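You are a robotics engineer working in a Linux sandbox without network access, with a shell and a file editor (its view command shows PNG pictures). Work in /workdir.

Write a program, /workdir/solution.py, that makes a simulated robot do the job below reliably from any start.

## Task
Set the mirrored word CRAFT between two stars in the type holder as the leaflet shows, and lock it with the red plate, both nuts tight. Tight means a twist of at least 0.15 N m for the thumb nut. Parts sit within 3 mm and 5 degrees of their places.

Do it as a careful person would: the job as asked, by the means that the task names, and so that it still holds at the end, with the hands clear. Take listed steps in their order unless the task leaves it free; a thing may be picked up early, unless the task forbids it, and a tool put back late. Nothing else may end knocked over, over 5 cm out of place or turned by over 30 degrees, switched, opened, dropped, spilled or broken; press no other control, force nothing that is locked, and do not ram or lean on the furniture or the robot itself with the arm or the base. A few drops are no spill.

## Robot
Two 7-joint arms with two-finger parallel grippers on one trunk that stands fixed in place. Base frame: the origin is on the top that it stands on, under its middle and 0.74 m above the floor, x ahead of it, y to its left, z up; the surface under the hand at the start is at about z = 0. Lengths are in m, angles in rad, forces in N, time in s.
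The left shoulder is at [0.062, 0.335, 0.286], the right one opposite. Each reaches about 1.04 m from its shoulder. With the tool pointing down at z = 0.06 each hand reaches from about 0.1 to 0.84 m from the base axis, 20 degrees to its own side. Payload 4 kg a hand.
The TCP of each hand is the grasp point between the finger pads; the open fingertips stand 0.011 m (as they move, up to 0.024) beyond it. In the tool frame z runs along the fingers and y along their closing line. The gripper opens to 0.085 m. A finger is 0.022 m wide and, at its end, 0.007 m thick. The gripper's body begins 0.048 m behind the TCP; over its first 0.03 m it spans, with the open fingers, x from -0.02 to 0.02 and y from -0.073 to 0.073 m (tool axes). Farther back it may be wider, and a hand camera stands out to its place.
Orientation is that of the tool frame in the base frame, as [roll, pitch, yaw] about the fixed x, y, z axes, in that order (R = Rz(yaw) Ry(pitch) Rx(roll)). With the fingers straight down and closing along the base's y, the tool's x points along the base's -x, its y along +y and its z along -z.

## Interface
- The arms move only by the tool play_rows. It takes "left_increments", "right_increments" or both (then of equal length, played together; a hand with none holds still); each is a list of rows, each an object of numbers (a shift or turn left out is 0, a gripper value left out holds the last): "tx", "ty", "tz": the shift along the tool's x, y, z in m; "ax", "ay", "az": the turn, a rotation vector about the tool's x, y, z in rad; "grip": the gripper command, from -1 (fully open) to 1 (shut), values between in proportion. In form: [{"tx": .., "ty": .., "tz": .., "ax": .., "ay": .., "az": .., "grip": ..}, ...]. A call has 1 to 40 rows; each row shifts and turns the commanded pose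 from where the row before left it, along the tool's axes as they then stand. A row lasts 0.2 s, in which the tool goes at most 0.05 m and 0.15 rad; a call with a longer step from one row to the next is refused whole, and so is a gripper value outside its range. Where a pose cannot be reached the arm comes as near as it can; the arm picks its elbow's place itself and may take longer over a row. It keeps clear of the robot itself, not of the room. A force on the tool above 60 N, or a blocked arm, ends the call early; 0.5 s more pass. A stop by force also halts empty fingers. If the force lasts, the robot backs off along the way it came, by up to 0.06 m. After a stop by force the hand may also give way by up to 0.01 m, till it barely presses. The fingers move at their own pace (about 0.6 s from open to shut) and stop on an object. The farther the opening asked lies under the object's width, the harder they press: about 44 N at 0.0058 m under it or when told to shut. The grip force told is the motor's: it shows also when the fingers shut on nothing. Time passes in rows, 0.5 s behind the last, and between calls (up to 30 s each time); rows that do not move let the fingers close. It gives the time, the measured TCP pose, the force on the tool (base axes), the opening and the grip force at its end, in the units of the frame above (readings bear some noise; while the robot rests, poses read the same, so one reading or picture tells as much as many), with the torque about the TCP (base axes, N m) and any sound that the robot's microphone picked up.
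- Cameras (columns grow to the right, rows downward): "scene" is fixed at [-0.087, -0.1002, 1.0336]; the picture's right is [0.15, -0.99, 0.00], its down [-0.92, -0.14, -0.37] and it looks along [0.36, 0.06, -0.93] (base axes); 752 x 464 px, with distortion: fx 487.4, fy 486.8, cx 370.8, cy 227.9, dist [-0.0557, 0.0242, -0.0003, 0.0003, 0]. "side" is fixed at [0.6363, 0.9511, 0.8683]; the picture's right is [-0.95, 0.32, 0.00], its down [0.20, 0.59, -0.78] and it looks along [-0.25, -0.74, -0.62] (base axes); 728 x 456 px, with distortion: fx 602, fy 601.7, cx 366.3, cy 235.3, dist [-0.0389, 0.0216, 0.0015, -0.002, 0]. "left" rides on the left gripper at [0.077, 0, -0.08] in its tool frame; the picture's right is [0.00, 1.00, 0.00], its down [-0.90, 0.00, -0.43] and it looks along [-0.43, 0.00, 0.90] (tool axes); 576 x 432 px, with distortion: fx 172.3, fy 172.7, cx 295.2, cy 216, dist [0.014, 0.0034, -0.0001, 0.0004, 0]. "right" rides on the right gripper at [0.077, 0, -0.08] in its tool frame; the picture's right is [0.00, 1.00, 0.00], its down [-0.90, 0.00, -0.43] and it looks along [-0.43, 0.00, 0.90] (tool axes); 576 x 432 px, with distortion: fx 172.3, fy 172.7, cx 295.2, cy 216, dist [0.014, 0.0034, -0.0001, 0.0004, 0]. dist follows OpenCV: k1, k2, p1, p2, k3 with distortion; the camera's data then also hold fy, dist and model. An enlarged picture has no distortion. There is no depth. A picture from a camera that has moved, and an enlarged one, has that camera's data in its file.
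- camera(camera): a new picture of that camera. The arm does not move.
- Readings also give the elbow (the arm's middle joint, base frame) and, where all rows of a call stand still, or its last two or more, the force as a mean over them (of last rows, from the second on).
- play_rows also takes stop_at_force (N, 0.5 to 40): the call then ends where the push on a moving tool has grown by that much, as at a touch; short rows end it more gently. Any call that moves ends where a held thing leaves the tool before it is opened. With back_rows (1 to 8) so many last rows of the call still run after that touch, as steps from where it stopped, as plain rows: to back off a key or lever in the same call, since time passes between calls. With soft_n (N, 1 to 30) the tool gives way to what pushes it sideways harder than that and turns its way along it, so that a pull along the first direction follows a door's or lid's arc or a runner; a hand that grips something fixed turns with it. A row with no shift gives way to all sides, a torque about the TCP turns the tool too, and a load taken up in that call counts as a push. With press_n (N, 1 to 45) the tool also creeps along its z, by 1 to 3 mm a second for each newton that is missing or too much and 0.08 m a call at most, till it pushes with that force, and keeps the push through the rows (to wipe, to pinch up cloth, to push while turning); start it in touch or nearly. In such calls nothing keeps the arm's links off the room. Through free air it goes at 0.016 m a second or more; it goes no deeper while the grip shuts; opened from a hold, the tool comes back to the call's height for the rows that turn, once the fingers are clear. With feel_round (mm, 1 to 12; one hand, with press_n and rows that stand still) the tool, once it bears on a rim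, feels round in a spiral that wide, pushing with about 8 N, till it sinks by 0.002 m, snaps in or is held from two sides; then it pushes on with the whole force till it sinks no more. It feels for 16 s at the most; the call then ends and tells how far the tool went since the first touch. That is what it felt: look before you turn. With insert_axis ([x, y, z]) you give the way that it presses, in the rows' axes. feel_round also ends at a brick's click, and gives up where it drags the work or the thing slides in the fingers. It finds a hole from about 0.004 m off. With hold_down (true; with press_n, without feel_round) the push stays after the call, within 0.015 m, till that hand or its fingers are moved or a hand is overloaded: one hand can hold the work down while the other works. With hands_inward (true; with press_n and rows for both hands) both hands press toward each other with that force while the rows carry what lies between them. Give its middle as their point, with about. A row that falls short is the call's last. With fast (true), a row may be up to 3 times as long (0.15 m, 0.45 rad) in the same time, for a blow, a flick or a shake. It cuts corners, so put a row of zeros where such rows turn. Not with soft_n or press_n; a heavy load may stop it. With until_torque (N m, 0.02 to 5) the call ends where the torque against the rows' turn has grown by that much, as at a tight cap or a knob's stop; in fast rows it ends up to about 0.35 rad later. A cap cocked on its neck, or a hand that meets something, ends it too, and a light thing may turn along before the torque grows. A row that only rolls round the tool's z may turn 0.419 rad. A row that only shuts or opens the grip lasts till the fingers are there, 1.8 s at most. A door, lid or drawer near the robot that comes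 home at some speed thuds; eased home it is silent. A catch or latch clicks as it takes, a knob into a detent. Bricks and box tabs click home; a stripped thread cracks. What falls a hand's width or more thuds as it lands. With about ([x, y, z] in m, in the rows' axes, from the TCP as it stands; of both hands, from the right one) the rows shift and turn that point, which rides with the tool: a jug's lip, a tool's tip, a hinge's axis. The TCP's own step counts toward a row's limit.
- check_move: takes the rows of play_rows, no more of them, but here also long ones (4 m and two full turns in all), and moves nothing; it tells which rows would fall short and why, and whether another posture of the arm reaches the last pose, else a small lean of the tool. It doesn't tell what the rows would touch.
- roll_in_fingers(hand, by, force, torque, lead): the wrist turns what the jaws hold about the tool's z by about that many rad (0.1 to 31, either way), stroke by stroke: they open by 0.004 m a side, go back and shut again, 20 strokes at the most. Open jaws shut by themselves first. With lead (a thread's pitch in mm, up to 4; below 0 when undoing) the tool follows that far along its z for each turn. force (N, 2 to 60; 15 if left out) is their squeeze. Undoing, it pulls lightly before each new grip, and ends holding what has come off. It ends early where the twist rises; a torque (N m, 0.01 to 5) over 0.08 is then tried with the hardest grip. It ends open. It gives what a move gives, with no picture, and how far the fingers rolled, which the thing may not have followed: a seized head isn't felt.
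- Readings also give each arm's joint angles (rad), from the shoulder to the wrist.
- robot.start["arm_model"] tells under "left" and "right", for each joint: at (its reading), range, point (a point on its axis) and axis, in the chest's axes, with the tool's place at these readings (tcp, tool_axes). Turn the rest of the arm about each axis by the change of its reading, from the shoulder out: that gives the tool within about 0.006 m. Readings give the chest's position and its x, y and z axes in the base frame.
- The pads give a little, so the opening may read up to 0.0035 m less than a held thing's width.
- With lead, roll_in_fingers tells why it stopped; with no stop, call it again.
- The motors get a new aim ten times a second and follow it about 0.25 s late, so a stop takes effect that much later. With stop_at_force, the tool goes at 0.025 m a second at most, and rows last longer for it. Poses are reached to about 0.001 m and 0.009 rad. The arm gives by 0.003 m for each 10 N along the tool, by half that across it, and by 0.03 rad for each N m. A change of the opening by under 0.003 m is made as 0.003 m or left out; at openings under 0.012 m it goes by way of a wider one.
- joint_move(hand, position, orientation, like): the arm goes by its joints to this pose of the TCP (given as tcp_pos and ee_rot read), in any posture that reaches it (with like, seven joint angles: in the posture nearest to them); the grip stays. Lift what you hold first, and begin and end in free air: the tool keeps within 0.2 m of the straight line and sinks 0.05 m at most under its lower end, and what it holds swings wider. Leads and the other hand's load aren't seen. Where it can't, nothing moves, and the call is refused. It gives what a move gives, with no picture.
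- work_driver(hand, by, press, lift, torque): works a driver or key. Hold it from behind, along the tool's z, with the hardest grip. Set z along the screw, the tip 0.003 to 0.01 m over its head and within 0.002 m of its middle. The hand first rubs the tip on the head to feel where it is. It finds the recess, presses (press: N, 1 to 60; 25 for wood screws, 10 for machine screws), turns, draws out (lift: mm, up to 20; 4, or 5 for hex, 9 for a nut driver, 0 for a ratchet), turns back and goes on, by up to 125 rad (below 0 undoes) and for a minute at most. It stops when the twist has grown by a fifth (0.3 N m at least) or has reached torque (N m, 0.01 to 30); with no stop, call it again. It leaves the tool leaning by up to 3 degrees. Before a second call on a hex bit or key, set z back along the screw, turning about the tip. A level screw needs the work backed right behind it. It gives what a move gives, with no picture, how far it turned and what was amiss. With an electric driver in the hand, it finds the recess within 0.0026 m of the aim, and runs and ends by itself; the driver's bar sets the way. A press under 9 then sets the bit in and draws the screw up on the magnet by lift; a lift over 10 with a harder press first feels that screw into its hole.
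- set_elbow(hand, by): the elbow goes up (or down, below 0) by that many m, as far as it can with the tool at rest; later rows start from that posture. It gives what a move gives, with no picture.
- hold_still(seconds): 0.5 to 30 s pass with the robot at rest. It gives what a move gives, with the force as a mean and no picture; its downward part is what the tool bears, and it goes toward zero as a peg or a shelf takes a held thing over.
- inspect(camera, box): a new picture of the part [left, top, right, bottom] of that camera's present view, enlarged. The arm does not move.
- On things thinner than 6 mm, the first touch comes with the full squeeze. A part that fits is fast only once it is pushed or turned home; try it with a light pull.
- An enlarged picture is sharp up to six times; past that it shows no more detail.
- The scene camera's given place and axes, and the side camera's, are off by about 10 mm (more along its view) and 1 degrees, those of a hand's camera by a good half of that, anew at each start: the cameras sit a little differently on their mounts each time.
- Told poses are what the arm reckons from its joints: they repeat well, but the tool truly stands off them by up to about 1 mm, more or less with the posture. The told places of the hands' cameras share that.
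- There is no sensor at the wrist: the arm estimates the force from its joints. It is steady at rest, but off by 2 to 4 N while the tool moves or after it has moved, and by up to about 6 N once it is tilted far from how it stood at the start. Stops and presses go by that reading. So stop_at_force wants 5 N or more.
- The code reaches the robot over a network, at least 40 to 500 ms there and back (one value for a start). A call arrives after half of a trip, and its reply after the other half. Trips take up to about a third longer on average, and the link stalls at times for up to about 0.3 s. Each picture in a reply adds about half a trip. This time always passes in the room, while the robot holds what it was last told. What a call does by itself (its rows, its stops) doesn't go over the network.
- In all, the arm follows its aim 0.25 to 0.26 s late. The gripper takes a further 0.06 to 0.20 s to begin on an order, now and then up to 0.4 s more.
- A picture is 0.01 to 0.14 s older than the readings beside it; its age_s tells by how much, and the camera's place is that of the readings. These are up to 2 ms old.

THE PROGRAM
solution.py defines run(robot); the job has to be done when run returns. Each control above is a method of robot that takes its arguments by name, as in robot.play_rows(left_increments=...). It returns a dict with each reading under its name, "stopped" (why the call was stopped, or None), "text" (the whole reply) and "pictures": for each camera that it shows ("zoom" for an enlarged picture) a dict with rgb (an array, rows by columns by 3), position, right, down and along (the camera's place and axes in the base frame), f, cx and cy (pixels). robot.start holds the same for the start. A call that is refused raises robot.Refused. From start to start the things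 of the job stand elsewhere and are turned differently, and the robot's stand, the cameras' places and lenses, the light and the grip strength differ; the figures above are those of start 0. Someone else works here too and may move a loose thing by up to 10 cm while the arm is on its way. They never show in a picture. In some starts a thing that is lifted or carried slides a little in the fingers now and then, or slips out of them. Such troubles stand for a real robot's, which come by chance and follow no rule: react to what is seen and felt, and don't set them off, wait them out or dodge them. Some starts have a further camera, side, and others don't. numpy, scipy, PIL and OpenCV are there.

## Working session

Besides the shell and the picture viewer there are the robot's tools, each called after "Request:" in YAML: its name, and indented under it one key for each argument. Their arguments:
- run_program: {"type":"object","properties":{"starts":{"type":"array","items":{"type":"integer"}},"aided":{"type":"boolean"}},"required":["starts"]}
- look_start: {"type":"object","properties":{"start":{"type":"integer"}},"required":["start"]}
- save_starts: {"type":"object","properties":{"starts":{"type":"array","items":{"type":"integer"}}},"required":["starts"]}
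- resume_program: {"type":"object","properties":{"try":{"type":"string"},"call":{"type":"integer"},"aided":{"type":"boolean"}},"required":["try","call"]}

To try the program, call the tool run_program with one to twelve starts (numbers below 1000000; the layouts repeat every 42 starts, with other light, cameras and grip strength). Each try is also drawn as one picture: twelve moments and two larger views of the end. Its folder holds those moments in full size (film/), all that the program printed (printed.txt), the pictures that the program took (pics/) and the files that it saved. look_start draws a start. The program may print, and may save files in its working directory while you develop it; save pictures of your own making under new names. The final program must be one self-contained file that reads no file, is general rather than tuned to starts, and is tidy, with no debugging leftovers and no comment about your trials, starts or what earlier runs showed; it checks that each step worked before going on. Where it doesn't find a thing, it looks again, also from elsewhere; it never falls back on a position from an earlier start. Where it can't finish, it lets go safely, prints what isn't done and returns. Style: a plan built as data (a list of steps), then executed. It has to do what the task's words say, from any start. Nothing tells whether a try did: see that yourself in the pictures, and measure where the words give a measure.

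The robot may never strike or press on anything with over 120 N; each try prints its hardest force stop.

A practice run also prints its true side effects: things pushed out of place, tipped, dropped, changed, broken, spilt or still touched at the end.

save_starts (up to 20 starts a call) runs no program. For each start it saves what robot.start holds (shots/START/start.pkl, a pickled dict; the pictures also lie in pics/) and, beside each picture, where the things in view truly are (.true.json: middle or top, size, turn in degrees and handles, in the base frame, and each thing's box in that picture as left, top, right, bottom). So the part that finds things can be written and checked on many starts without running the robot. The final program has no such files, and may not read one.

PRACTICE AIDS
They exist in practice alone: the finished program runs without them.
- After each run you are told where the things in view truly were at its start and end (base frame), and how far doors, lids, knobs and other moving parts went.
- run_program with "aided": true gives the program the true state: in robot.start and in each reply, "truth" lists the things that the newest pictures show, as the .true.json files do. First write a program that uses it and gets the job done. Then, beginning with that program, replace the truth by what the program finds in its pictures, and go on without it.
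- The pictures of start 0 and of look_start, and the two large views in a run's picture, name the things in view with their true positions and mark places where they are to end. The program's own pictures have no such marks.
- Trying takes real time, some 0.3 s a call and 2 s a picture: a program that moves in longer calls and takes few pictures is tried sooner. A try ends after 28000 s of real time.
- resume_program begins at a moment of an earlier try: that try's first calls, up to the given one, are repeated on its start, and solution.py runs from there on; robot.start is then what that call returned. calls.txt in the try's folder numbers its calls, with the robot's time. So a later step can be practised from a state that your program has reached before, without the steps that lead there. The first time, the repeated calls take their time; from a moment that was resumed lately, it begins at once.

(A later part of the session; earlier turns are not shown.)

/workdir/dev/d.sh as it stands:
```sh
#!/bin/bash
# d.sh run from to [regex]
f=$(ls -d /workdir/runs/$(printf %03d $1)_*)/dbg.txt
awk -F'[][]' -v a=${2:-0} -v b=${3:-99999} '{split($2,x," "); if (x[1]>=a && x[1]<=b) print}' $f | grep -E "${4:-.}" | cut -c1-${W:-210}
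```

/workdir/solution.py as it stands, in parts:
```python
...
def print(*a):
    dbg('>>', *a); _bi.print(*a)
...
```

Request:
resume_program:
  try: "014_start0"
  call: 282

```text
start 0: the program ran to its end; ended at 619 s after 95 calls; force stops 0; side effects: none; picture: runs/015_start0/film.png
truly, at the start (base frame, m): type holder middle [0.239, -0.086, 0.019], turned -173.0 degrees; star type block middle [0.339, 0.111, 0.014], turned 58.0 degrees; letter t type block middle [0.279, 0.048, 0.014], turned -157.0 degrees; letter f type block middle [0.327, 0.289, 0.014], turned 39.0 degrees; letter a type block middle [0.336, 0.032, 0.014], turned 11.0 degrees; letter r type block middle [0.364, 0.36, 0.014], turned 128.0 degrees; letter c type block middle [0.17, 0.001, 0.014], turned -129.0 degrees; star type block middle [0.206, 0.171, 0.014], turned -134.0 degrees; keeper plate middle [0.342, -0.312, 0.015], turned -107.0 degrees; thumb nut middle [0.15, -0.177, 0.006], turned -32.0 degrees; thumb nut middle [0.195, -0.255, 0.006], turned -55.0 degrees; leaflet middle [0.592, 0.034, 0.133], turned -88.0 degrees; plate rest middle [0.342, -0.312, 0.006], turned -107.0 degrees; letter l type block middle [0.34, 0.22, 0.014], turned -87.0 degrees; eraser middle [0.67, -0.55, 0.006], turned -104.0 degrees; letter k type block middle [0.27, 0.16, 0.014], turned -93.0 degrees
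truly, at the end (base frame, m): type holder middle [0.239, -0.086, 0.019], turned -173.0 degrees; star type block middle [0.244, -0.086, 0.026], turned -172.0 degrees; letter t type block middle [0.339, -0.073, 0.026], turned -172.0 degrees; letter f type block middle [0.322, -0.076, 0.026], turned -173.0 degrees; letter a type block middle [0.302, -0.078, 0.026], turned -173.0 degrees; letter r type block middle [0.281, -0.081, 0.026], turned -173.0 degrees; letter c type block middle [0.262, -0.083, 0.026], turned -173.0 degrees; star type block middle [0.356, -0.071, 0.026], turned -172.0 degrees; keeper plate middle [0.299, -0.078, 0.023], turned 8.0 degrees; thumb nut middle [0.401, -0.065, 0.036], turned 137.0 degrees; thumb nut middle [0.199, -0.091, 0.037], turned 5.0 degrees; plate rest middle [0.342, -0.312, 0.006], turned -107.0 degrees; eraser middle [0.67, -0.55, 0.006], turned -104.0 degrees; letter l type block middle [0.34, 0.22, 0.014], turned -87.0 degrees
_joint angles: [1.031, 0.672, -0.342, 1.833, 0.347, 0.7, 0.22]
left_elbow: [0.1979, 0.1102, 0.6162]
right_tcp_pos: [0.2834, -0.6116, 0.1997]
right_ee_rot: [3.14, -0.004, -0.901]
right_wrist_force: [1.5, 0.5, -0.4]
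right_mean force: [1.5, 0.45, -0.37]
right_wrist_torque: [-0.06, 0.26, 0.14]
right_grip_width: 0.034
right_finger_force: 0.1
right_joint angles: [-0.56, 0.255, 0.422, 1.96, -0.126, 0.949, 0.145]
right_elbow: [0.1491, -0.3931, 0.6921]
chest position: [-0.0001, 0.0002, 0.2859]
chest axes: [[1.0, 0.0, 0.0], [0.0, 1.0, 0.0], [0.0, 0.0, 1.0]]
fingers rolled: 0.0
strokes: 0
stopped: the jaws are shut, and hold nothing
time: 604.7
left_tcp_pos: [0.1966, -0.0909, 0.0668]
left_ee_rot: [-3.133, 0.009, -1.794]
left_wrist_force: [0.7, -1.1, -0.5]
left_mean force: [0.71, -1.11, -0.64]
left_wrist_torque: [0.09, 0.09, -0.05]
left_grip_width: 0.0
left_finger_force: 35.1
left_joint angles: [1.031, 0.672, -0.342, 1.833, 0.347, 0.7, 0.22]
left_elbow: [0.1979, 0.1102, 0.6162]
right_tcp_pos: [0.2834, -0.6115, 0.1996]
right_ee_rot: [3.14, -0.004, -0.901]
right_wrist_force: [1.5, 0.5, -0.4]
right_mean force: [1.52, 0.44, -0.38]
right_wrist_torque: [-0.04, 0.25, 0.16]
right_grip_width: 0.034
right_finger_force: 0.1
right_joint angles: [-0.56, 0.255, 0.422, 1.96, -0.126, 0.949, 0.145]
right_elbow: [0.1491, -0.3931, 0.6921]
chest position: [-0.0001, 0.0002, 0.2859]
chest axes: [[1.0, 0.0, 0.0], [0.0, 1.0, 0.0], [0.0, 0.0, 1.0]]
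fingers rolled: 0.0
strokes: 0
stopped: the jaws are shut, and hold nothing
time: 606.9
left_tcp_pos: [0.1966, -0.0909, 0.0668]
left_ee_rot: [-3.133, 0.009, -1.794]
left_wrist_force: [0.8, -1.1, -0.5]
left_mean force: [0.7, -1.08, -0.65]
left_wrist_torque: [0.09, 0.11, -0.06]
left_grip_width: 0.0
left_finger_force: 35.7
left_joint angles: [1.031, 0.672, -0.342, 1.833, 0.347, 0.7, 0.22]
left_elbow: [0.1979, 0.1102, 0.6162]
right_tcp_pos: [0.2834, -0.6116, 0.1997]
right_ee_rot: [3.14, -0.004, -0.901]
right_wrist_force: [1.5, 0.5, -0.4]
right_mean force: [1.5, 0.42, -0.37]
right_wrist_torque: [-0.06, 0.25, 0.15]
right_grip_width: 0.034
right_finger_force: 0.0
right_joint angles: [-0.56, 0.255, 0.422, 1.96, -0.126, 0.949, 0.145]
right_elbow: [0.1491, -0.3931, 0.6921]
chest position: [-0.0001, 0.0002, 0.2859]
chest axes: [[1.0, 0.0, 0.0], [0.0, 1.0, 0.0], [0.0, 0.0, 1.0]]
fingers rolled: 0.0
strokes: 0
stopped: the jaws are shut, and hold nothing
Done: tighten the nut at the handle
Done: take the hands away
real time 249, sim 619, calls 95, pictures 27
```

```bash
cd /workdir; grep -vE '^(right_|left_(ee|wrist_force|joint|elbow)|chest)' runs/015_start0/printed.txt | cut -c1-250 | head -90; W=200 dev/d.sh 15 24 75 'choose|recog|fit sup|straight|load|grip|lower|SOUND' | grep -v 'sup [01].00' | cut -c1-170
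```

```text
Done: lay the plate on
time: 513.0
left_tcp_pos: [0.3995, -0.0661, 0.0657]
left_mean force: [-0.32, -0.78, -0.47]
left_wrist_torque: [0.03, -0.28, 0.01]
left_grip_width: 0.0
left_finger_force: 35.7
fingers rolled: 13.369
strokes: 6
stopped: the grip shut on nothing
time: 515.2
left_tcp_pos: [0.3995, -0.0662, 0.0657]
left_mean force: [-0.71, -0.59, -1.56]
left_wrist_torque: [0.04, -0.3, 0.02]
left_grip_width: 0.0
left_finger_force: 35.1
fingers rolled: 0.0
strokes: 0
stopped: the jaws are shut, and hold nothing
time: 517.4
left_tcp_pos: [0.3995, -0.0662, 0.0657]
left_mean force: [-0.66, -0.61, -1.56]
left_wrist_torque: [0.03, -0.3, 0.02]
left_grip_width: 0.0
left_finger_force: 35.9
fingers rolled: 0.0
strokes: 0
stopped: the jaws are shut, and hold nothing
time: 519.6
left_tcp_pos: [0.3995, -0.0662, 0.0657]
left_mean force: [-0.62, -0.63, -1.55]
left_wrist_torque: [0.04, -0.32, 0.02]
left_grip_width: 0.0
left_finger_force: 35.3
fingers rolled: 0.0
strokes: 0
stopped: the jaws are shut, and hold nothing
Done: tighten the nut at the free end
time: 600.3
left_tcp_pos: [0.1966, -0.0909, 0.0668]
left_mean force: [0.62, -1.68, 0.08]
left_wrist_torque: [0.08, 0.1, -0.05]
left_grip_width: 0.0
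left_finger_force: 34.9
fingers rolled: 8.203
strokes: 4
stopped: the grip shut on nothing
time: 602.5
left_tcp_pos: [0.1966, -0.0909, 0.0668]
left_mean force: [0.69, -1.08, -0.66]
left_wrist_torque: [0.1, 0.08, -0.04]
left_grip_width: 0.0
left_finger_force: 35.2
fingers rolled: 0.0
strokes: 0
stopped: the jaws are shut, and hold nothing
time: 604.7
left_tcp_pos: [0.1966, -0.0909, 0.0668]
left_mean force: [0.71, -1.11, -0.64]
left_wrist_torque: [0.09, 0.09, -0.05]
left_grip_width: 0.0
left_finger_force: 35.1
fingers rolled: 0.0
strokes: 0
stopped: the jaws are shut, and hold nothing
time: 606.9
left_tcp_pos: [0.1966, -0.0909, 0.0668]
left_mean force: [0.7, -1.08, -0.65]
left_wrist_torque: [0.09, 0.11, -0.06]
left_grip_width: 0.0
left_finger_force: 35.7
fingers rolled: 0.0
strokes: 0
stopped: the jaws are shut, and hold nothing
Done: tighten the nut at the handle
Done: take the hands away
real time 249, sim 619, calls 95, pictures 27
[ 24   8 415.0] straight False (295.3 -78.9 86.5|7.5) err [0.41 -0.10 -0.18|-1.7 -0.8 -0.8] F [-3.1, 0.2, 0.4] 
[ 29  11 416.4] fit sup 0.97 n [(42, 42), (44, 44), (46, 46)] (299.4 -78.6 0.8|-172.5) d[-0.78 -0.15 0.15|1.1 0.2 1.3] 
[ 29  11 416.4] choose nut (152.9 -178.4 0.0|-0.0) left final True q [ 0.52 -1.39  0.03  1.39  0.  ] goal (-102.0 0.0 35.0|30.0) 
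[ 30  11 419.1] grip 38.0 -> 37.9 
[ 33  12 420.8] recognise nut 1.55 (148.7 -176.8 0.0|-0.0) 
[ 34  12 423.1] straight False (148.7 -176.8 50.8|-0.0) err [0.07 -0.25 -0.08|-0.4 -3.0 2.0] F [-0.2, -2.2, -0.5] 
[ 35  12 425.2] straight False (148.7 -176.8 26.8|-0.0) err [-0.13 0.25 -0.28|-0.4 -3.0 2.0] F [0.0, -2.0, 0.2] 
[ 36  12 426.4] grip 0.0 -> 23.7 
[ 37  12 428.3] straight False (148.7 -177.0 77.1|-0.1) err [-0.27 0.52 -0.75|-1.4 -1.5 3.0] F [-1.8, -1.6, -1.0] 
[ 42  15 433.2] fit sup 0.93 n [(37, 37), (58, 58), (51, 51)] (299.5 -78.0 0.7|-172.5) d[-0.10 -0.50 -0.11|-0.6 0.4 0.6] 
[ 42  15 433.2] fit sup 0.65 n [(20, 20), (6, 6), (0, 0)] (354.6 -71.5 15.8|-172.5) d[0.43 0.30 -0.00|0.0 0.0 0.4] 
[ 43  16 433.2] fit sup 0.87 n [(22, 22)] (332.4 -52.5 113.7|-142.3) d[0.18 -0.16 -0.02|0.1 -0.8 0.0] 
[ 43  16 433.2] measure_load hold [0.39 -0.16 -27.42|0.5 -3.8 2.0] w 23.7 
[ 46  16 438.4] straight False (400.9 -64.7 69.1|-142.6) err [-0.33 0.45 0.01|2.1 -0.2 1.3] F [-1.1, -2.5, -1.0] 
[ 47  16 439.3] straight False (400.9 -64.7 69.1|-142.6) err [-0.19 0.43 -0.09|2.1 -0.2 1.3] F [-0.9, -2.5, -0.9] 
[ 48  16 440.2] straight False (400.9 -64.7 69.1|-142.6) err [-0.19 0.43 -0.09|2.1 -0.2 1.3] F [-1.1, -2.5, -0.9] 
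[ 49  16 441.1] straight False (400.9 -64.7 69.1|-142.6) err [-0.19 0.43 -0.09|2.1 -0.2 1.3] F [-1.0, -2.5, -1.0] 
[ 50  16 442.0] straight False (400.9 -64.7 69.1|-142.6) err [0.22 -0.26 0.31|2.1 -0.2 1.3] F [-1.1, -2.4, -0.5] 
[ 51  16 443.5] straight False (400.9 -64.7 63.1|-142.6) err [-0.07 -0.23 -0.49|-3.1 -1.2 -3.7] F [-0.9, -0.1, -1.9] 
[ 51  16 443.5] lower_onto left 0.49 load in holder [-0.10 0.14 0.49|-3.1 1.2 3.7] F [-0.9, -0.1, -1.9] (8.9s)
[ 52  16 513.0] STOP the grip shut on nothing
[ 52  16 513.0] ROLL {'hand': 'left', 'by': 25, 'force': 15, 'torque': 0.25, 'lead': 1.0} time: 513.0 | left_tcp_pos: [0.3995, -0.0661, 0.0657] | left_ee_rot: [3.135, 0.0
[ 53  16 515.2] ROLL {'hand': 'left', 'by': 25, 'force': 15, 'torque': 0.25, 'lead': 1.0} time: 515.2 | left_tcp_pos: [0.3995, -0.0662, 0.0657] | left_ee_rot: [3.135, 0.0
[ 54  16 517.4] ROLL {'hand': 'left', 'by': 25, 'force': 15, 'torque': 0.25, 'lead': 1.0} time: 517.4 | left_tcp_pos: [0.3995, -0.0662, 0.0657] | left_ee_rot: [3.135, 0.0
[ 55  16 519.6] ROLL {'hand': 'left', 'by': 25, 'force': 15, 'torque': 0.25, 'lead': 1.0} time: 519.6 | left_tcp_pos: [0.3995, -0.0662, 0.0657] | left_ee_rot: [3.135, 0.0
[ 56  16 520.7] grip 12.0 -> 12.0 
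[ 57  16 522.1] straight False (399.5 -66.2 105.8|-145.1) err [-0.60 0.68 -0.37|1.0 -2.0 -1.0] F [-1.7, -2.0, -1.5] 
[ 62  19 523.4] fit sup 0.92 n [(33, 33), (56, 56), (51, 51)] (299.5 -78.2 0.9|-172.5) d[-0.03 0.17 0.17|-0.9 1.1 0.2] 
[ 62  19 523.4] fit sup 0.68 n [(20, 20), (6, 6), (0, 0)] (354.6 -71.7 16.0|-172.7) d[-0.04 0.01 -0.00|0.0 -0.0 -2.3] 
[ 62  19 523.4] fit sup 0.38 n [(8, 17), (0, 0), (0, 0)] (400.5 -64.3 26.9|-172.5) d[0.05 -0.58 0.00|0.0 0.0 -0.0] 
[ 62  19 523.4] fit sup 0.79 n [(22, 22), (22, 22), (0, 0)] (338.6 -73.3 13.3|-172.6) d[0.03 0.02 0.00|-0.0 -0.0 1.2] 
[ 62  19 523.4] choose nut (198.1 -255.3 0.0|0.0) left final True q [ 0.6  -1.34  0.03  1.34  0.  ] goal (102.0 0.0 35.0|-0.0) 
[ 63  19 526.2] grip 38.0 -> 37.9 
[ 66  20 531.3] recognise nut 1.56 (194.2 -254.3 0.0|0.0) 
[ 67  20 533.5] straight False (194.2 -254.3 50.8|0.0) err [-0.60 0.06 -0.48|-0.6 -0.0 2.0] F [-0.3, 0.3, 0.1] 
[ 68  20 535.6] straight False (194.2 -254.3 26.8|0.0) err [-0.60 0.06 0.02|-0.6 -0.0 0.0] F [0.0, -0.5, -0.1] 
[ 69  20 536.9] grip 0.0 -> 24.8 
[ 70  20 538.6] straight False (193.9 -254.3 76.8|0.0) err [-0.06 0.06 -0.86|-1.3 -0.0 0.0] F [-0.2, -0.5, -1.4] 
[ 75  23 544.6] fit sup 0.88 n [(20, 20), (40, 40), (42, 42)] (299.6 -78.4 0.8|-172.4) d[-0.08 0.18 -0.11|-0.6 0.0 0.3] 
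[ 75  23 544.6] fit sup 0.73 n [(20, 20), (0, 0), (0, 0)] (355.1 -71.8 15.9|-172.5) d[-0.32 0.05 -0.00|0.0 -0.0 1.9] 
[ 75  23 544.6] fit sup 0.92 n [(22, 22), (4, 4), (0, 0)] (339.3 -73.5 13.2|-173.7) d[-0.60 0.17 0.00|0.0 -0.0 -19.3] 
```

```bash
cd /workdir; sed -n 328,336p runs/015_start0/calls.txt; wc -l runs/015_start0/calls.txt; W=200 dev/d.sh 15 76 90 'straight|lower|travel' | cut -c1-170
cat > dev/xe.py <<'E'
import numpy as np
from scipy.spatial.transform import Rotation
def run(robot):
    def show(tag, r):
        t = [x for x in (robot.camera(camera='left').get('truth') or []) if 'nut' in str(x.get('name'))]
        t = [(np.round(np.array(x.get('middle'))*1000,1).tolist(), x.get('turn', x.get('turn_deg'))) for x in t if x.get('middle')[2] > 0.02]
        print(tag, 't', r['time'], 'tcp', r['left_tcp_pos'], 'yaw', r['left_ee_rot'], 'F', r['left_wrist_force'], 'T', r['left_wrist_torque'], 'w', r['left_grip_width'], 'j7', r['left_joint angles'][6], r['stopped'], r.get('fingers rolled'), r.get('strokes'), t)
    print([x for x in (robot.camera(camera='left').get('truth') or []) if 'nut' in str(x)][:1])
    r = robot.play_rows(left_increments=[{}]); show('start', r)
    r = robot.play_rows(left_increments=[{'tz': 0.001}] * 10, stop_at_force=6); show('touch', r)
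    for k in range(4):
        r = robot.roll_in_fingers(hand='left', by=4, force=15, torque=0.25, lead=1.0); show('roll', r)
E
cp dev/xe.py solution.py
```

```text
328 438.4 s play_rows
329 439.3 s play_rows
330 440.2 s play_rows
331 441.1 s play_rows
332 442.0 s play_rows
333 443.5 s play_rows
334 513.0 s roll_in_fingers
335 515.2 s roll_in_fingers
336 517.4 s roll_in_fingers
377 runs/015_start0/calls.txt
[ 78  24 548.9] travel left (198.8 -91.7 77.7|-172.4) err [0.01 0.90 0.17|-1.0 0.8 1.3] j [ 0.83  0.72 -0.65  1.82  0.59  0.8   1.23] 
[ 79  24 549.8] straight False (198.8 -91.7 77.7|-172.4) err [-0.01 -0.51 0.17|-1.0 2.8 1.3] F [-1.1, -2.2, -0.8] 
[ 80  24 551.1] straight False (198.8 -91.7 68.7|-172.4) err [0.43 -0.76 -0.63|-1.0 2.8 -0.7] F [-2.0, -1.6, -0.1] 
[ 81  24 552.0] straight False (198.8 -91.7 68.7|-172.4) err [-0.07 -0.02 -0.63|1.0 2.8 -0.7] F [-2.1, -1.2, -0.3] 
[ 82  24 553.8] straight False (198.8 -91.7 62.7|-172.4) err [0.11 0.11 -0.23|-1.0 2.8 1.3] F [0.1, -1.2, 0.2] 
[ 82  24 553.8] lower_onto left 0.23 load in holder [0.19 -0.14 0.23|-1.0 -2.8 -1.3] F [0.1, -1.2, 0.2] (7.8s)
[ 88  24 609.5] straight False (196.7 -90.9 106.9|-102.8) err [-0.07 0.28 0.29|-0.0 -0.0 -2.0] F [0.6, -0.9, -1.9] 
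[ 90  24 611.2] travel left (308.8 -37.4 140.0|-102.7) err [-0.75 -0.21 0.41|0.6 6.0 1.9] j [ 0.69  0.55 -0.41  1.76  0.28  0.89  0.57] 
```

Request:
resume_program:
  try: "015_start0"
  call: 333
  aided: true

```text
start 0: the program crashed; ended at 445 s after 3 calls; force stops 0; side effects: ty nut is still touched; picture: runs/016_start0/film.png
truly, at the start (base frame, m): type holder middle [0.239, -0.086, 0.019], turned -173.0 degrees; star type block middle [0.339, 0.111, 0.014], turned 58.0 degrees; letter t type block middle [0.279, 0.048, 0.014], turned -157.0 degrees; letter f type block middle [0.327, 0.289, 0.014], turned 39.0 degrees; letter a type block middle [0.336, 0.032, 0.014], turned 11.0 degrees; letter r type block middle [0.364, 0.36, 0.014], turned 128.0 degrees; letter c type block middle [0.17, 0.001, 0.014], turned -129.0 degrees; star type block middle [0.206, 0.171, 0.014], turned -134.0 degrees; keeper plate middle [0.342, -0.312, 0.015], turned -107.0 degrees; thumb nut middle [0.15, -0.177, 0.006], turned -32.0 degrees; thumb nut middle [0.195, -0.255, 0.006], turned -55.0 degrees; leaflet middle [0.592, 0.034, 0.133], turned -88.0 degrees; plate rest middle [0.342, -0.312, 0.006], turned -107.0 degrees; letter l type block middle [0.34, 0.22, 0.014], turned -87.0 degrees; eraser middle [0.67, -0.55, 0.006], turned -104.0 degrees; letter k type block middle [0.27, 0.16, 0.014], turned -93.0 degrees
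truly, at the end (base frame, m): type holder middle [0.239, -0.086, 0.019], turned -173.0 degrees; star type block middle [0.243, -0.086, 0.026], turned -172.0 degrees; letter t type block middle [0.339, -0.073, 0.026], turned -173.0 degrees; letter f type block middle [0.322, -0.076, 0.026], turned -173.0 degrees; letter a type block middle [0.302, -0.078, 0.026], turned -173.0 degrees; letter r type block middle [0.281, -0.081, 0.026], turned -173.0 degrees; letter c type block middle [0.262, -0.083, 0.026], turned -173.0 degrees; star type block middle [0.356, -0.071, 0.026], turned -173.0 degrees; keeper plate middle [0.3, -0.078, 0.023], turned 8.0 degrees; thumb nut middle [0.401, -0.065, 0.042], turned -178.0 degrees; thumb nut middle [0.195, -0.255, 0.006], turned -55.0 degrees; leaflet middle [0.592, 0.034, 0.133], turned -88.0 degrees; plate rest middle [0.342, -0.312, 0.006], turned -107.0 degrees; letter k type block middle [0.27, 0.16, 0.014], turned -93.0 degrees; letter l type block middle [0.34, 0.22, 0.014], turned -87.0 degrees; eraser middle [0.67, -0.55, 0.006], turned -104.0 degrees
[{'name': 'thumb nut', 'centre': [0.401, -0.065, 0.042], 'size': [0.025, 0.024, 0.012], 'yaw': -178.0, 'tilt': 0, 'foot_top_z': [0.036, 0.048]}]
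Traceback (most recent call last):
  File "solution.py", line 9, in run
    r = robot.play_rows(left_increments=[{}]); show('start', r)
                                               ~~~~^^^^^^^^^^^^
  File "solution.py", line 6, in show
    t = [(np.round(np.array(x.get('middle'))*1000,1).tolist(), x.get('turn', x.get('turn_deg'))) for x in t if x.get('middle')[2] > 0.02]
                                                                                                               ~~~~~~~~~~~~~~~^^^
TypeError: 'NoneType' object is not subscriptable
```

```bash
cd /workdir; sed -i "s/t = \[(np.round.*/t = [(x['centre'], x['yaw'], x['tilt']) for x in t if x['centre'][2] > 0.02]/; /print(\[x for x/d" dev/xe.py; cp dev/xe.py solution.py
```

```text
(no output)
```

Request:
resume_program:
  try: "015_start0"
  call: 333
  aided: true

```text
start 0: the program ran to its end; ended at 535 s after 12 calls; force stops 0; side effects: none; picture: runs/017_start0/film.png
truly, at the start (base frame, m): type holder middle [0.239, -0.086, 0.019], turned -173.0 degrees; star type block middle [0.339, 0.111, 0.014], turned 58.0 degrees; letter t type block middle [0.279, 0.048, 0.014], turned -157.0 degrees; letter f type block middle [0.327, 0.289, 0.014], turned 39.0 degrees; letter a type block middle [0.336, 0.032, 0.014], turned 11.0 degrees; letter r type block middle [0.364, 0.36, 0.014], turned 128.0 degrees; letter c type block middle [0.17, 0.001, 0.014], turned -129.0 degrees; star type block middle [0.206, 0.171, 0.014], turned -134.0 degrees; keeper plate middle [0.342, -0.312, 0.015], turned -107.0 degrees; thumb nut middle [0.15, -0.177, 0.006], turned -32.0 degrees; thumb nut middle [0.195, -0.255, 0.006], turned -55.0 degrees; leaflet middle [0.592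, 0.034, 0.133], turned -88.0 degrees; plate rest middle [0.342, -0.312, 0.006], turned -107.0 degrees; letter l type block middle [0.34, 0.22, 0.014], turned -87.0 degrees; eraser middle [0.67, -0.55, 0.006], turned -104.0 degrees; letter k type block middle [0.27, 0.16, 0.014], turned -93.0 degrees
truly, at the end (base frame, m): type holder middle [0.239, -0.086, 0.019], turned -173.0 degrees; star type block middle [0.244, -0.086, 0.026], turned -172.0 degrees; letter t type block middle [0.339, -0.073, 0.026], turned -173.0 degrees; letter f type block middle [0.322, -0.076, 0.026], turned -173.0 degrees; letter a type block middle [0.302, -0.078, 0.026], turned -173.0 degrees; letter r type block middle [0.281, -0.081, 0.026], turned -173.0 degrees; letter c type block middle [0.262, -0.083, 0.026], turned -173.0 degrees; star type block middle [0.356, -0.071, 0.026], turned -173.0 degrees; keeper plate middle [0.3, -0.078, 0.023], turned 8.0 degrees; thumb nut middle [0.401, -0.065, 0.035], turned -12.0 degrees; thumb nut middle [0.195, -0.255, 0.006], turned -55.0 degrees; leaflet middle [0.592, 0.034, 0.133], turned -88.0 degrees; plate rest middle [0.342, -0.312, 0.006], turned -107.0 degrees; letter k type block middle [0.27, 0.16, 0.014], turned -93.0 degrees; letter l type block middle [0.34, 0.22, 0.014], turned -87.0 degrees; eraser middle [0.67, -0.55, 0.006], turned -104.0 degrees
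start t 444.4 tcp [0.4009, -0.065, 0.0634] yaw [3.138, 0.005, -2.485] F [-1.0, 0.0, -1.9] T [-0.12, -0.33, 0.12] w 0.0237 j7 1.36 None None None [([0.401, -0.065, 0.042], -178.0, 0)]
touch t 446.5 tcp [0.4007, -0.065, 0.0596] yaw [3.138, 0.005, -2.484] F [-1.1, -1.2, -2.4] T [-0.02, -0.3, 0.15] w 0.0237 j7 1.356 stopped in row 5 (left hand): the force on the tool changed by as much as was asked; the commanded pose now lies on the row's line, as far along as the tool got None None [([0.401, -0.065, 0.038], -178.0, 0)]
roll t 466.3 tcp [0.4001, -0.0658, 0.0594] yaw [3.134, 0.005, 2.963] F [0.8, -1.3, -1.2] T [0.19, 0.13, 0.02] w 0.036 j7 1.953 None 3.997 3 [([0.401, -0.065, 0.037], -47.0, 0)]
roll t 485.3 tcp [0.4, -0.0655, 0.0593] yaw [3.131, -0.002, 2.117] F [0.5, -2.9, -1.3] T [0.32, -0.11, 0.05] w 0.0356 j7 2.665 None 3.997 2 [([0.401, -0.065, 0.037], 84.0, 0)]
roll t 514.5 tcp [0.3999, -0.066, 0.0592] yaw [-3.14, 0.021, -1.878] F [-2.0, -2.0, -0.8] T [0.23, -0.39, 0.07] w 0.0356 j7 0.726 None 3.997 3 [([0.401, -0.065, 0.036], -143.0, 0)]
roll t 534.6 tcp [0.3998, -0.0661, 0.0589] yaw [3.119, 0.018, -2.716] F [1.5, -1.2, 0.6] T [0.11, 0.04, 0.11] w 0.036 j7 1.405 None 3.997 3 [([0.401, -0.065, 0.035], -12.0, 0)]
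```

```bash
cd /workdir; cat > dev/xe.py <<'E'
import numpy as np
def run(robot):
    def show(tag, r, look=True):
        t = [x for x in (robot.camera(camera='left').get('truth') or []) if 'nut' in str(x.get('name'))] if look else []
        t = [(x['centre'][2], x['yaw']) for x in t if x['centre'][2] > 0.02]
        print(tag, r['time'], np.round(np.array(r['left_tcp_pos'])*1000,1), r['left_ee_rot'][2], 'F', r['left_wrist_force'], 'T', r['left_wrist_torque'][2], 'w', r['left_grip_width'], r['left_finger_force'], 'j7', r['left_joint angles'][6], (r['stopped'] or '')[:75], t)
    P = lambda rows, **k: robot.play_rows(left_increments=rows, **k)
    g = lambda w: {'grip': 1 - 2 * w / 0.085}
    r = P([{'tz': 0.001}] * 10, stop_at_force=6); show('touch', r)
    r = P([g(0.032)]); r = P([{'az': -0.4}] * 8); show('back', r)
    for k in range(12):
        r = P([g(0.0225)]); show('shut', r, False); j = r['left_joint angles'][6]
        r = P([{'az': 0.4, 'tz': 0.4 / 6.283 * 0.001}] * 10, until_torque=0.15); show('turn', r)
        if r['stopped']: break
        r = P([g(0.032)]); r = P([{'az': -0.4}] * 10)
    r = P([{}] * 3); show('rest', r)
    r = P([g(0.032)]); show('open', r); r = P([{'az': -0.3}] * 3); show('back', r)
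    r = P([g(0.0)]); show('shut', r)
    for k in range(10):
        r = P([{'az': 0.01}, {}, {}]); show('step', r, k % 3 == 0)
E
cp dev/xe.py solution.py
```

```text
(no output)
```

Request:
resume_program:
  try: "015_start0"
  call: 333
  aided: true

```text
start 0: the program ran to its end; ended at 475 s after 30 calls; force stops 0; side effects: ty nut is still touched; picture: runs/018_start0/film.png
truly, at the start (base frame, m): type holder middle [0.239, -0.086, 0.019], turned -173.0 degrees; star type block middle [0.339, 0.111, 0.014], turned 58.0 degrees; letter t type block middle [0.279, 0.048, 0.014], turned -157.0 degrees; letter f type block middle [0.327, 0.289, 0.014], turned 39.0 degrees; letter a type block middle [0.336, 0.032, 0.014], turned 11.0 degrees; letter r type block middle [0.364, 0.36, 0.014], turned 128.0 degrees; letter c type block middle [0.17, 0.001, 0.014], turned -129.0 degrees; star type block middle [0.206, 0.171, 0.014], turned -134.0 degrees; keeper plate middle [0.342, -0.312, 0.015], turned -107.0 degrees; thumb nut middle [0.15, -0.177, 0.006], turned -32.0 degrees; thumb nut middle [0.195, -0.255, 0.006], turned -55.0 degrees; leaflet middle [0.592, 0.034, 0.133], turned -88.0 degrees; plate rest middle [0.342, -0.312, 0.006], turned -107.0 degrees; letter l type block middle [0.34, 0.22, 0.014], turned -87.0 degrees; eraser middle [0.67, -0.55, 0.006], turned -104.0 degrees; letter k type block middle [0.27, 0.16, 0.014], turned -93.0 degrees
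truly, at the end (base frame, m): type holder middle [0.239, -0.086, 0.019], turned -173.0 degrees; star type block middle [0.244, -0.086, 0.026], turned -173.0 degrees; letter t type block middle [0.339, -0.073, 0.026], turned -173.0 degrees; letter f type block middle [0.322, -0.076, 0.026], turned -173.0 degrees; letter a type block middle [0.302, -0.078, 0.026], turned -173.0 degrees; letter r type block middle [0.281, -0.081, 0.026], turned -173.0 degrees; letter c type block middle [0.262, -0.084, 0.026], turned -173.0 degrees; star type block middle [0.356, -0.071, 0.026], turned -173.0 degrees; keeper plate middle [0.3, -0.078, 0.023], turned 8.0 degrees; thumb nut middle [0.401, -0.065, 0.038], turned 77.0 degrees; thumb nut middle [0.195, -0.255, 0.006], turned -55.0 degrees; leaflet middle [0.592, 0.034, 0.133], turned -88.0 degrees; plate rest middle [0.342, -0.312, 0.006], turned -107.0 degrees; letter k type block middle [0.27, 0.16, 0.014], turned -93.0 degrees; letter l type block middle [0.34, 0.22, 0.014], turned -87.0 degrees; eraser middle [0.67, -0.55, 0.006], turned -104.0 degrees
touch 445.2 [400.7 -65.3  59.3] -2.485 F [-2.2, -0.9, -1.0] T 0.12 w 0.0237 43.8 j7 1.356 stopped in row 5 (left hand): the force on the tool changed by as much as w [(0.038, -178.0)]
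back 450.0 [400.7 -65.   59.2] 0.714 F [-1.7, -2.1, 0.1] T 0.01 w 0.0321 0.0 j7 -0.845  [(0.038, -178.0)]
shut 451.7 [400.3 -65.2  59.5] 0.716 F [-1.2, -1.2, -0.6] T -0.01 w 0.0239 20.9 j7 -0.848  []
turn 454.2 [400.4 -65.8  59.3] -1.079 F [-0.7, -3.2, -1.5] T 0.12 w 0.0237 20.8 j7 0.211 stopped in row 5 (left hand): the torque grew by the amount asked; the comm [(0.038, 82.0)]
rest 455.9 [400.4 -65.8  59.3] -1.077 F [-0.2, -2.7, -1.3] T 0.1 w 0.0237 20.4 j7 0.211  [(0.038, 82.0)]
open 457.3 [400.4 -65.8  59.2] -1.077 F [0.0, -2.3, -1.3] T 0.12 w 0.0321 0.1 j7 0.211  [(0.038, 82.0)]
back 459.0 [400.4 -66.2  59.1] -0.173 F [-0.9, 1.5, -0.9] T 0.02 w 0.0321 0.1 j7 -0.19  [(0.038, 82.0)]
shut 460.6 [400.5 -65.5  59.5] -0.178 F [-0.5, 1.7, -0.5] T 0.05 w 0.0248 43.8 j7 -0.187  [(0.038, 82.0)]
step 462.3 [400.5 -65.5  59.5] -0.187 F [-0.2, 1.3, -0.8] T 0.03 w 0.0248 43.8 j7 -0.18  [(0.038, 81.0)]
step 463.9 [400.5 -65.5  59.5] -0.196 F [-0.6, 0.5, -1.2] T 0.04 w 0.0248 44.2 j7 -0.173  []
step 465.2 [400.5 -65.5  59.5] -0.204 F [-0.2, 0.4, -1.6] T 0.03 w 0.0248 43.5 j7 -0.166  []
step 466.5 [400.5 -65.5  59.5] -0.211 F [-0.5, 0.7, -1.6] T 0.05 w 0.0248 43.4 j7 -0.159  [(0.038, 80.0)]
step 468.1 [400.5 -65.5  59.4] -0.227 F [-0.6, 0.3, -2.2] T -0.01 w 0.0248 44.0 j7 -0.148  []
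step 469.5 [400.5 -65.5  59.4] -0.236 F [-0.7, 0.5, -1.4] T 0.01 w 0.0248 43.6 j7 -0.141  []
step 470.8 [400.5 -65.5  59.4] -0.243 F [-1.1, 0.5, -0.8] T 0.02 w 0.0248 44.0 j7 -0.134  [(0.038, 78.0)]
step 472.4 [400.5 -65.5  59.4] -0.257 F [-1.7, -0.3, -0.1] T 0.02 w 0.0248 43.8 j7 -0.122  []
step 473.7 [400.5 -65.5  59.4] -0.265 F [-1.2, 0.4, -0.4] T 0.03 w 0.0248 43.8 j7 -0.115  []
step 475.1 [400.5 -65.5  59.4] -0.274 F [-1.4, -0.1, -0.4] T 0.03 w 0.0248 44.2 j7 -0.11  [(0.038, 77.0)]
```

```bash
cd /workdir; sed -i "s/until_torque=0.15/until_torque=0.3/; s/show('shut', r, False); //; s/'j7', r\['left_joint angles'\]\[6\]/'j', r['left_joint angles'][::2]/" dev/xe.py; cp dev/xe.py solution.py
```

```text
(no output)
```

Request:
resume_program:
  try: "015_start0"
  call: 333
  aided: true

```text
start 0: the program ran to its end; ended at 589 s after 80 calls; force stops 0; side effects: ty keeper is still touched; ty nut is still touched; picture: runs/019_start0/film.png
truly, at the start (base frame, m): type holder middle [0.239, -0.086, 0.019], turned -173.0 degrees; star type block middle [0.339, 0.111, 0.014], turned 58.0 degrees; letter t type block middle [0.279, 0.048, 0.014], turned -157.0 degrees; letter f type block middle [0.327, 0.289, 0.014], turned 39.0 degrees; letter a type block middle [0.336, 0.032, 0.014], turned 11.0 degrees; letter r type block middle [0.364, 0.36, 0.014], turned 128.0 degrees; letter c type block middle [0.17, 0.001, 0.014], turned -129.0 degrees; star type block middle [0.206, 0.171, 0.014], turned -134.0 degrees; keeper plate middle [0.342, -0.312, 0.015], turned -107.0 degrees; thumb nut middle [0.15, -0.177, 0.006], turned -32.0 degrees; thumb nut middle [0.195, -0.255, 0.006], turned -55.0 degrees; leaflet middle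 [0.592, 0.034, 0.133], turned -88.0 degrees; plate rest middle [0.342, -0.312, 0.006], turned -107.0 degrees; letter l type block middle [0.34, 0.22, 0.014], turned -87.0 degrees; eraser middle [0.67, -0.55, 0.006], turned -104.0 degrees; letter k type block middle [0.27, 0.16, 0.014], turned -93.0 degrees
truly, at the end (base frame, m): type holder middle [0.239, -0.086, 0.019], turned -172.0 degrees; star type block middle [0.244, -0.086, 0.026], turned -172.0 degrees; letter t type block middle [0.339, -0.073, 0.026], turned -173.0 degrees; letter f type block middle [0.322, -0.075, 0.026], turned -173.0 degrees; letter a type block middle [0.302, -0.077, 0.026], turned -173.0 degrees; letter r type block middle [0.282, -0.08, 0.026], turned -173.0 degrees; letter c type block middle [0.262, -0.083, 0.026], turned -173.0 degrees; star type block middle [0.356, -0.071, 0.026], turned -173.0 degrees; keeper plate middle [0.301, -0.078, 0.023], turned 8.0 degrees; thumb nut middle [0.401, -0.065, 0.032], turned 171.0 degrees; thumb nut middle [0.195, -0.255, 0.006], turned -55.0 degrees; leaflet middle [0.592, 0.034, 0.133], turned -88.0 degrees; plate rest middle [0.342, -0.312, 0.006], turned -107.0 degrees; letter k type block middle [0.27, 0.16, 0.014], turned -93.0 degrees; letter l type block middle [0.34, 0.22, 0.014], turned -87.0 degrees; eraser middle [0.67, -0.55, 0.006], turned -104.0 degrees
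 0.0237 17.9 j [0.326, -1.044, 0.997, 1.693]  [(0.034, -45.0)]
turn 526.1 [401.1 -65.4  53. ] 2.999 F [0.9, -0.7, 0.9] T 0.11 w 0.0237 19.5 j [0.386, -0.881, 0.86, 1.775]  [(0.034, 99.0)]
turn 537.7 [401.4 -65.3  51.9] 2.997 F [-1.5, -3.2, -0.8] T -0.01 w 0.0237 18.0 j [0.318, -1.068, 1.026, 1.674]  [(0.033, -117.0)]
turn 548.4 [401.5 -65.3  51.3] 2.995 F [-1.4, -2.1, 1.4] T 0.03 w 0.0244 19.4 j [0.354, -0.963, 0.934, 1.735]  [(0.033, 22.0)]
turn 559.5 [401.5 -65.6  51.2] 2.995 F [-0.8, -4.2, 1.6] T 0.24 w 0.0244 20.1 j [0.328, -1.042, 0.998, 1.698]  [(0.032, 180.0)]
turn 567.6 [399.9 -64.5  49.2] 0.534 F [-0.8, -1.9, -0.1] T -0.21 w 0.0239 17.9 j [1.365, 0.906, -0.843, -0.74] stopped in row 2 (left hand): the torque grew by the amount asked; the comm [(0.032, 171.0)]
rest 569.3 [399.9 -64.5  49.2] 0.539 F [-1.2, -1.8, 0.3] T -0.16 w 0.0239 17.4 j [1.365, 0.909, -0.843, -0.744]  [(0.032, 171.0)]
open 570.9 [400.  -64.5  49.2] 0.539 F [-0.8, -1.6, -0.4] T -0.02 w 0.0323 0.1 j [1.365, 0.909, -0.843, -0.745]  [(0.032, 171.0)]
back 572.8 [399.8 -65.4  49.7] 1.443 F [-1.4, -1.5, -0.4] T 0.11 w 0.0323 0.1 j [1.466, 1.166, -1.051, -1.522]  [(0.032, 171.0)]
shut 574.2 [400.2 -65.4  49.4] 1.44 F [-1.5, -2.3, 0.8] T 0.03 w 0.0248 43.8 j [1.464, 1.166, -1.051, -1.517]  [(0.032, 171.0)]
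step 575.9 [400.2 -65.4  49.4] 1.436 F [0.0, -4.6, -0.7] T 0.27 w 0.0248 43.7 j [1.464, 1.166, -1.051, -1.511]  [(0.032, 171.0)]
step 577.6 [400.2 -65.3  49.4] 1.43 F [-1.3, -2.9, -0.1] T 0.3 w 0.0248 43.6 j [1.464, 1.164, -1.051, -1.506]  []
step 578.9 [400.2 -65.2  49.4] 1.417 F [-1.2, -2.3, -1.5] T 0.3 w 0.0248 43.8 j [1.463, 1.161, -1.049, -1.492]  []
step 580.2 [400.2 -65.2  49.4] 1.41 F [-1.9, -2.0, -1.2] T 0.23 w 0.0248 43.6 j [1.461, 1.159, -1.047, -1.487]  [(0.032, 171.0)]
step 581.9 [400.2 -65.2  49.3] 1.397 F [-2.4, -1.2, -1.3] T 0.23 w 0.0248 43.5 j [1.459, 1.155, -1.044, -1.475]  []
step 583.2 [400.3 -65.2  49.3] 1.389 F [-2.5, -1.2, -1.1] T 0.26 w 0.0248 44.4 j [1.459, 1.155, -1.044, -1.47]  []
step 584.5 [400.2 -65.2  49.3] 1.375 F [-1.7, -1.4, 0.0] T 0.29 w 0.0248 43.3 j [1.457, 1.152, -1.04, -1.457]  [(0.032, 171.0)]
step 586.1 [400.2 -65.2  49.2] 1.369 F [-0.8, -1.7, -0.3] T 0.17 w 0.0248 44.3 j [1.457, 1.15, -1.04, -1.45]  []
step 587.5 [400.2 -65.2  49.2] 1.355 F [-0.9, -2.3, -0.3] T 0.23 w 0.0248 43.7 j [1.456, 1.147, -1.037, -1.438]  []
step 588.8 [400.3 -65.2  49.2] 1.347 F [-1.8, -2.3, 0.5] T 0.28 w 0.0248 43.2 j [1.456, 1.147, -1.037, -1.431]  [(0.032, 171.0)]
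```

```bash
cd /workdir; cut -c1-170 runs/019_start0/printed.txt | head -8; sed -n 374,392p runs/019_start0/calls.txt
cat > dev/xe.py <<'E'
import numpy as np
def run(robot):
    def show(tag, r, look=True):
        t = [x for x in (robot.camera(camera='left').get('truth') or []) if 'nut' in str(x.get('name')) or 'holder' in x['name']] if look else []
        t = [(x['centre'], x['yaw']) for x in t if x['centre'][2] > 0.015]
        print(tag, r['time'], np.round(np.array(r['left_tcp_pos'])*1000,1), r['left_ee_rot'][2], 'F', r['left_wrist_force'], 'T', r['left_wrist_torque'][2], 'w', r['left_grip_width'], 'j7', r['left_joint angles'][6], (r['stopped'] or ''), t, r['text'].split('chest axes')[1].split('\n',1)[1:])
    P = lambda rows, **k: robot.play_rows(left_increments=rows, **k)
    g = lambda w: {'grip': 1 - 2 * w / 0.085}
    r = P([g(0.032)]); r = P([{'tz': -0.003}] + [{'az': -0.4}] * 6); show('back', r)
    for by, tq in ((1.5, 0.25), (1.5, 0.25), (1.5, 0.25), (1.0, 0.25), (1.0, 0.4)):
        r = robot.roll_in_fingers(hand='left', by=by, force=15, torque=tq, lead=1.0); show('roll', r)
        P([{'az': -r['fingers rolled'] / 4}] * 4)
E
cp dev/xe.py solution.py
```

```text
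touch 445.2 [400.7 -65.3  59.3] -2.485 F [-2.2, -0.9, -1.0] T 0.12 w 0.0237 43.8 j [0.66, -0.342, 0.339, 1.356] stopped in row 5 (left hand): the force on the tool change
back 450.0 [400.7 -65.   59.2] 0.714 F [-1.7, -2.1, 0.1] T 0.01 w 0.0321 0.0 j [1.433, 1.079, -0.956, -0.845]  [(0.038, -178.0)]
turn 456.0 [400.2 -65.8  59.1] 2.991 F [-1.8, -4.0, 0.5] T 0.09 w 0.0237 20.4 j [0.351, -0.974, 0.922, 1.744]  [(0.037, -44.0)]
turn 467.6 [400.2 -65.6  57.6] 2.988 F [-3.6, -2.9, -1.4] T -0.09 w 0.0237 19.9 j [0.351, -0.974, 0.927, 1.742]  [(0.037, 99.0)]
turn 477.9 [401.1 -65.4  56.9] 2.997 F [-2.3, -3.9, 1.2] T 0.05 w 0.0237 18.4 j [0.353, -0.97, 0.929, 1.733]  [(0.036, -117.0)]
turn 489.2 [400.2 -65.3  55.9] 2.995 F [-3.5, -2.2, -1.2] T 0.02 w 0.0237 19.7 j [0.384, -0.887, 0.852, 1.785]  [(0.036, 28.0)]
turn 501.4 [400.5 -65.3  54.9] 2.998 F [-1.2, -1.3, -0.4] T 0.0 w 0.0239 17.8 j [0.386, -0.887, 0.853, 1.78]  [(0.035, 171.0)]
turn 513.8 [400.9 -65.2  54.2] 2.997 F [-2.0, -1.0, 1.6] T -0.02 w 0.0237 17.9 j [0.326, -1.044, 0.997, 1.693]  [(0.034, -45.0)]
374 532.7 s play_rows
375 537.7 s play_rows
376 537.9 s camera
377 539.5 s play_rows
378 543.4 s play_rows
379 544.7 s play_rows
380 548.4 s play_rows
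381 548.6 s camera
382 550.0 s play_rows
383 553.9 s play_rows
384 555.2 s play_rows
385 559.5 s play_rows
386 559.7 s camera
387 561.4 s play_rows
388 565.1 s play_rows
389 566.5 s play_rows
390 567.6 s play_rows
391 567.9 s camera
392 569.3 s play_rows
```

Request:
resume_program:
  try: "019_start0"
  call: 380
  aided: true

```text
start 0: the program ran to its end; ended at 618 s after 18 calls; force stops 0; side effects: none; picture: runs/020_start0/film.png
truly, at the start (base frame, m): type holder middle [0.239, -0.086, 0.019], turned -173.0 degrees; star type block middle [0.339, 0.111, 0.014], turned 58.0 degrees; letter t type block middle [0.279, 0.048, 0.014], turned -157.0 degrees; letter f type block middle [0.327, 0.289, 0.014], turned 39.0 degrees; letter a type block middle [0.336, 0.032, 0.014], turned 11.0 degrees; letter r type block middle [0.364, 0.36, 0.014], turned 128.0 degrees; letter c type block middle [0.17, 0.001, 0.014], turned -129.0 degrees; star type block middle [0.206, 0.171, 0.014], turned -134.0 degrees; keeper plate middle [0.342, -0.312, 0.015], turned -107.0 degrees; thumb nut middle [0.15, -0.177, 0.006], turned -32.0 degrees; thumb nut middle [0.195, -0.255, 0.006], turned -55.0 degrees; leaflet middle [0.592, 0.034, 0.133], turned -88.0 degrees; plate rest middle [0.342, -0.312, 0.006], turned -107.0 degrees; letter l type block middle [0.34, 0.22, 0.014], turned -87.0 degrees; eraser middle [0.67, -0.55, 0.006], turned -104.0 degrees; letter k type block middle [0.27, 0.16, 0.014], turned -93.0 degrees
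truly, at the end (base frame, m): type holder middle [0.239, -0.086, 0.019], turned -172.0 degrees; star type block middle [0.244, -0.086, 0.026], turned -172.0 degrees; letter t type block middle [0.34, -0.073, 0.026], turned -173.0 degrees; letter f type block middle [0.322, -0.075, 0.026], turned -173.0 degrees; letter a type block middle [0.302, -0.077, 0.026], turned -173.0 degrees; letter r type block middle [0.282, -0.08, 0.026], turned -173.0 degrees; letter c type block middle [0.262, -0.083, 0.026], turned -173.0 degrees; star type block middle [0.356, -0.071, 0.026], turned -173.0 degrees; keeper plate middle [0.301, -0.078, 0.023], turned 8.0 degrees; thumb nut middle [0.401, -0.065, 0.032], turned 167.0 degrees; thumb nut middle [0.195, -0.255, 0.006], turned -55.0 degrees; leaflet middle [0.592, 0.034, 0.133], turned -88.0 degrees; plate rest middle [0.342, -0.312, 0.006], turned -107.0 degrees; letter k type block middle [0.27, 0.16, 0.014], turned -93.0 degrees; letter l type block middle [0.34, 0.22, 0.014], turned -87.0 degrees; eraser middle [0.67, -0.55, 0.006], turned -104.0 degrees
back 552.2 [401.  -65.4  53.7] -0.887 F [-1.1, -0.2, -0.8] T 0.11 w 0.0323 j7 0.545  [([0.239, -0.086, 0.019], -172.0), ([0.401, -0.065, 0.033], 22.0)] []
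roll 559.8 [399.9 -64.9  53.3] -2.382 F [0.3, -2.1, 1.3] T 0.11 w 0.036 j7 1.496  [([0.239, -0.086, 0.019], -172.0), ([0.401, -0.065, 0.032], -63.0)] ['fingers rolled: 1.501\nstrokes: 2']
roll 569.5 [400.  -65.1  53.4] -2.384 F [0.2, -0.7, 1.7] T -0.05 w 0.0377 j7 1.587  [([0.239, -0.086, 0.019], -172.0), ([0.401, -0.065, 0.032], -149.0)] ['fingers rolled: 1.501\nstrokes: 2']
roll 584.7 [400.4 -64.7  53.2] -0.96 F [-0.7, -1.6, 0.9] T 0.14 w 0.0364 j7 0.648 the twist at the wrist rose to the torque asked for [([0.239, -0.086, 0.019], -172.0), ([0.401, -0.065, 0.032], 173.0)] ['fingers rolled: 0.541\nstrokes: 2\nstopped: the twist at the wrist rose to the torque asked for']
roll 599.4 [400.3 -64.7  53.3] -0.787 F [0.4, -3.2, -0.3] T -0.02 w 0.0379 j7 0.478 the twist at the wrist rose to the torque asked for [([0.239, -0.086, 0.019], -173.0), ([0.401, -0.065, 0.032], 171.0)] ['fingers rolled: 0.349\nstrokes: 2\nstopped: the twist at the wrist rose to the torque asked for']
roll 615.9 [400.3 -64.9  52.8] -0.897 F [-2.0, -0.3, 0.4] T 0.06 w 0.0379 j7 0.532 the twist at the wrist rose to the torque asked for [([0.239, -0.086, 0.019], -172.0), ([0.401, -0.065, 0.032], 167.0)] ['fingers rolled: 0.803\nstrokes: 2\nstopped: the twist at the wrist rose to the torque asked for']
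```

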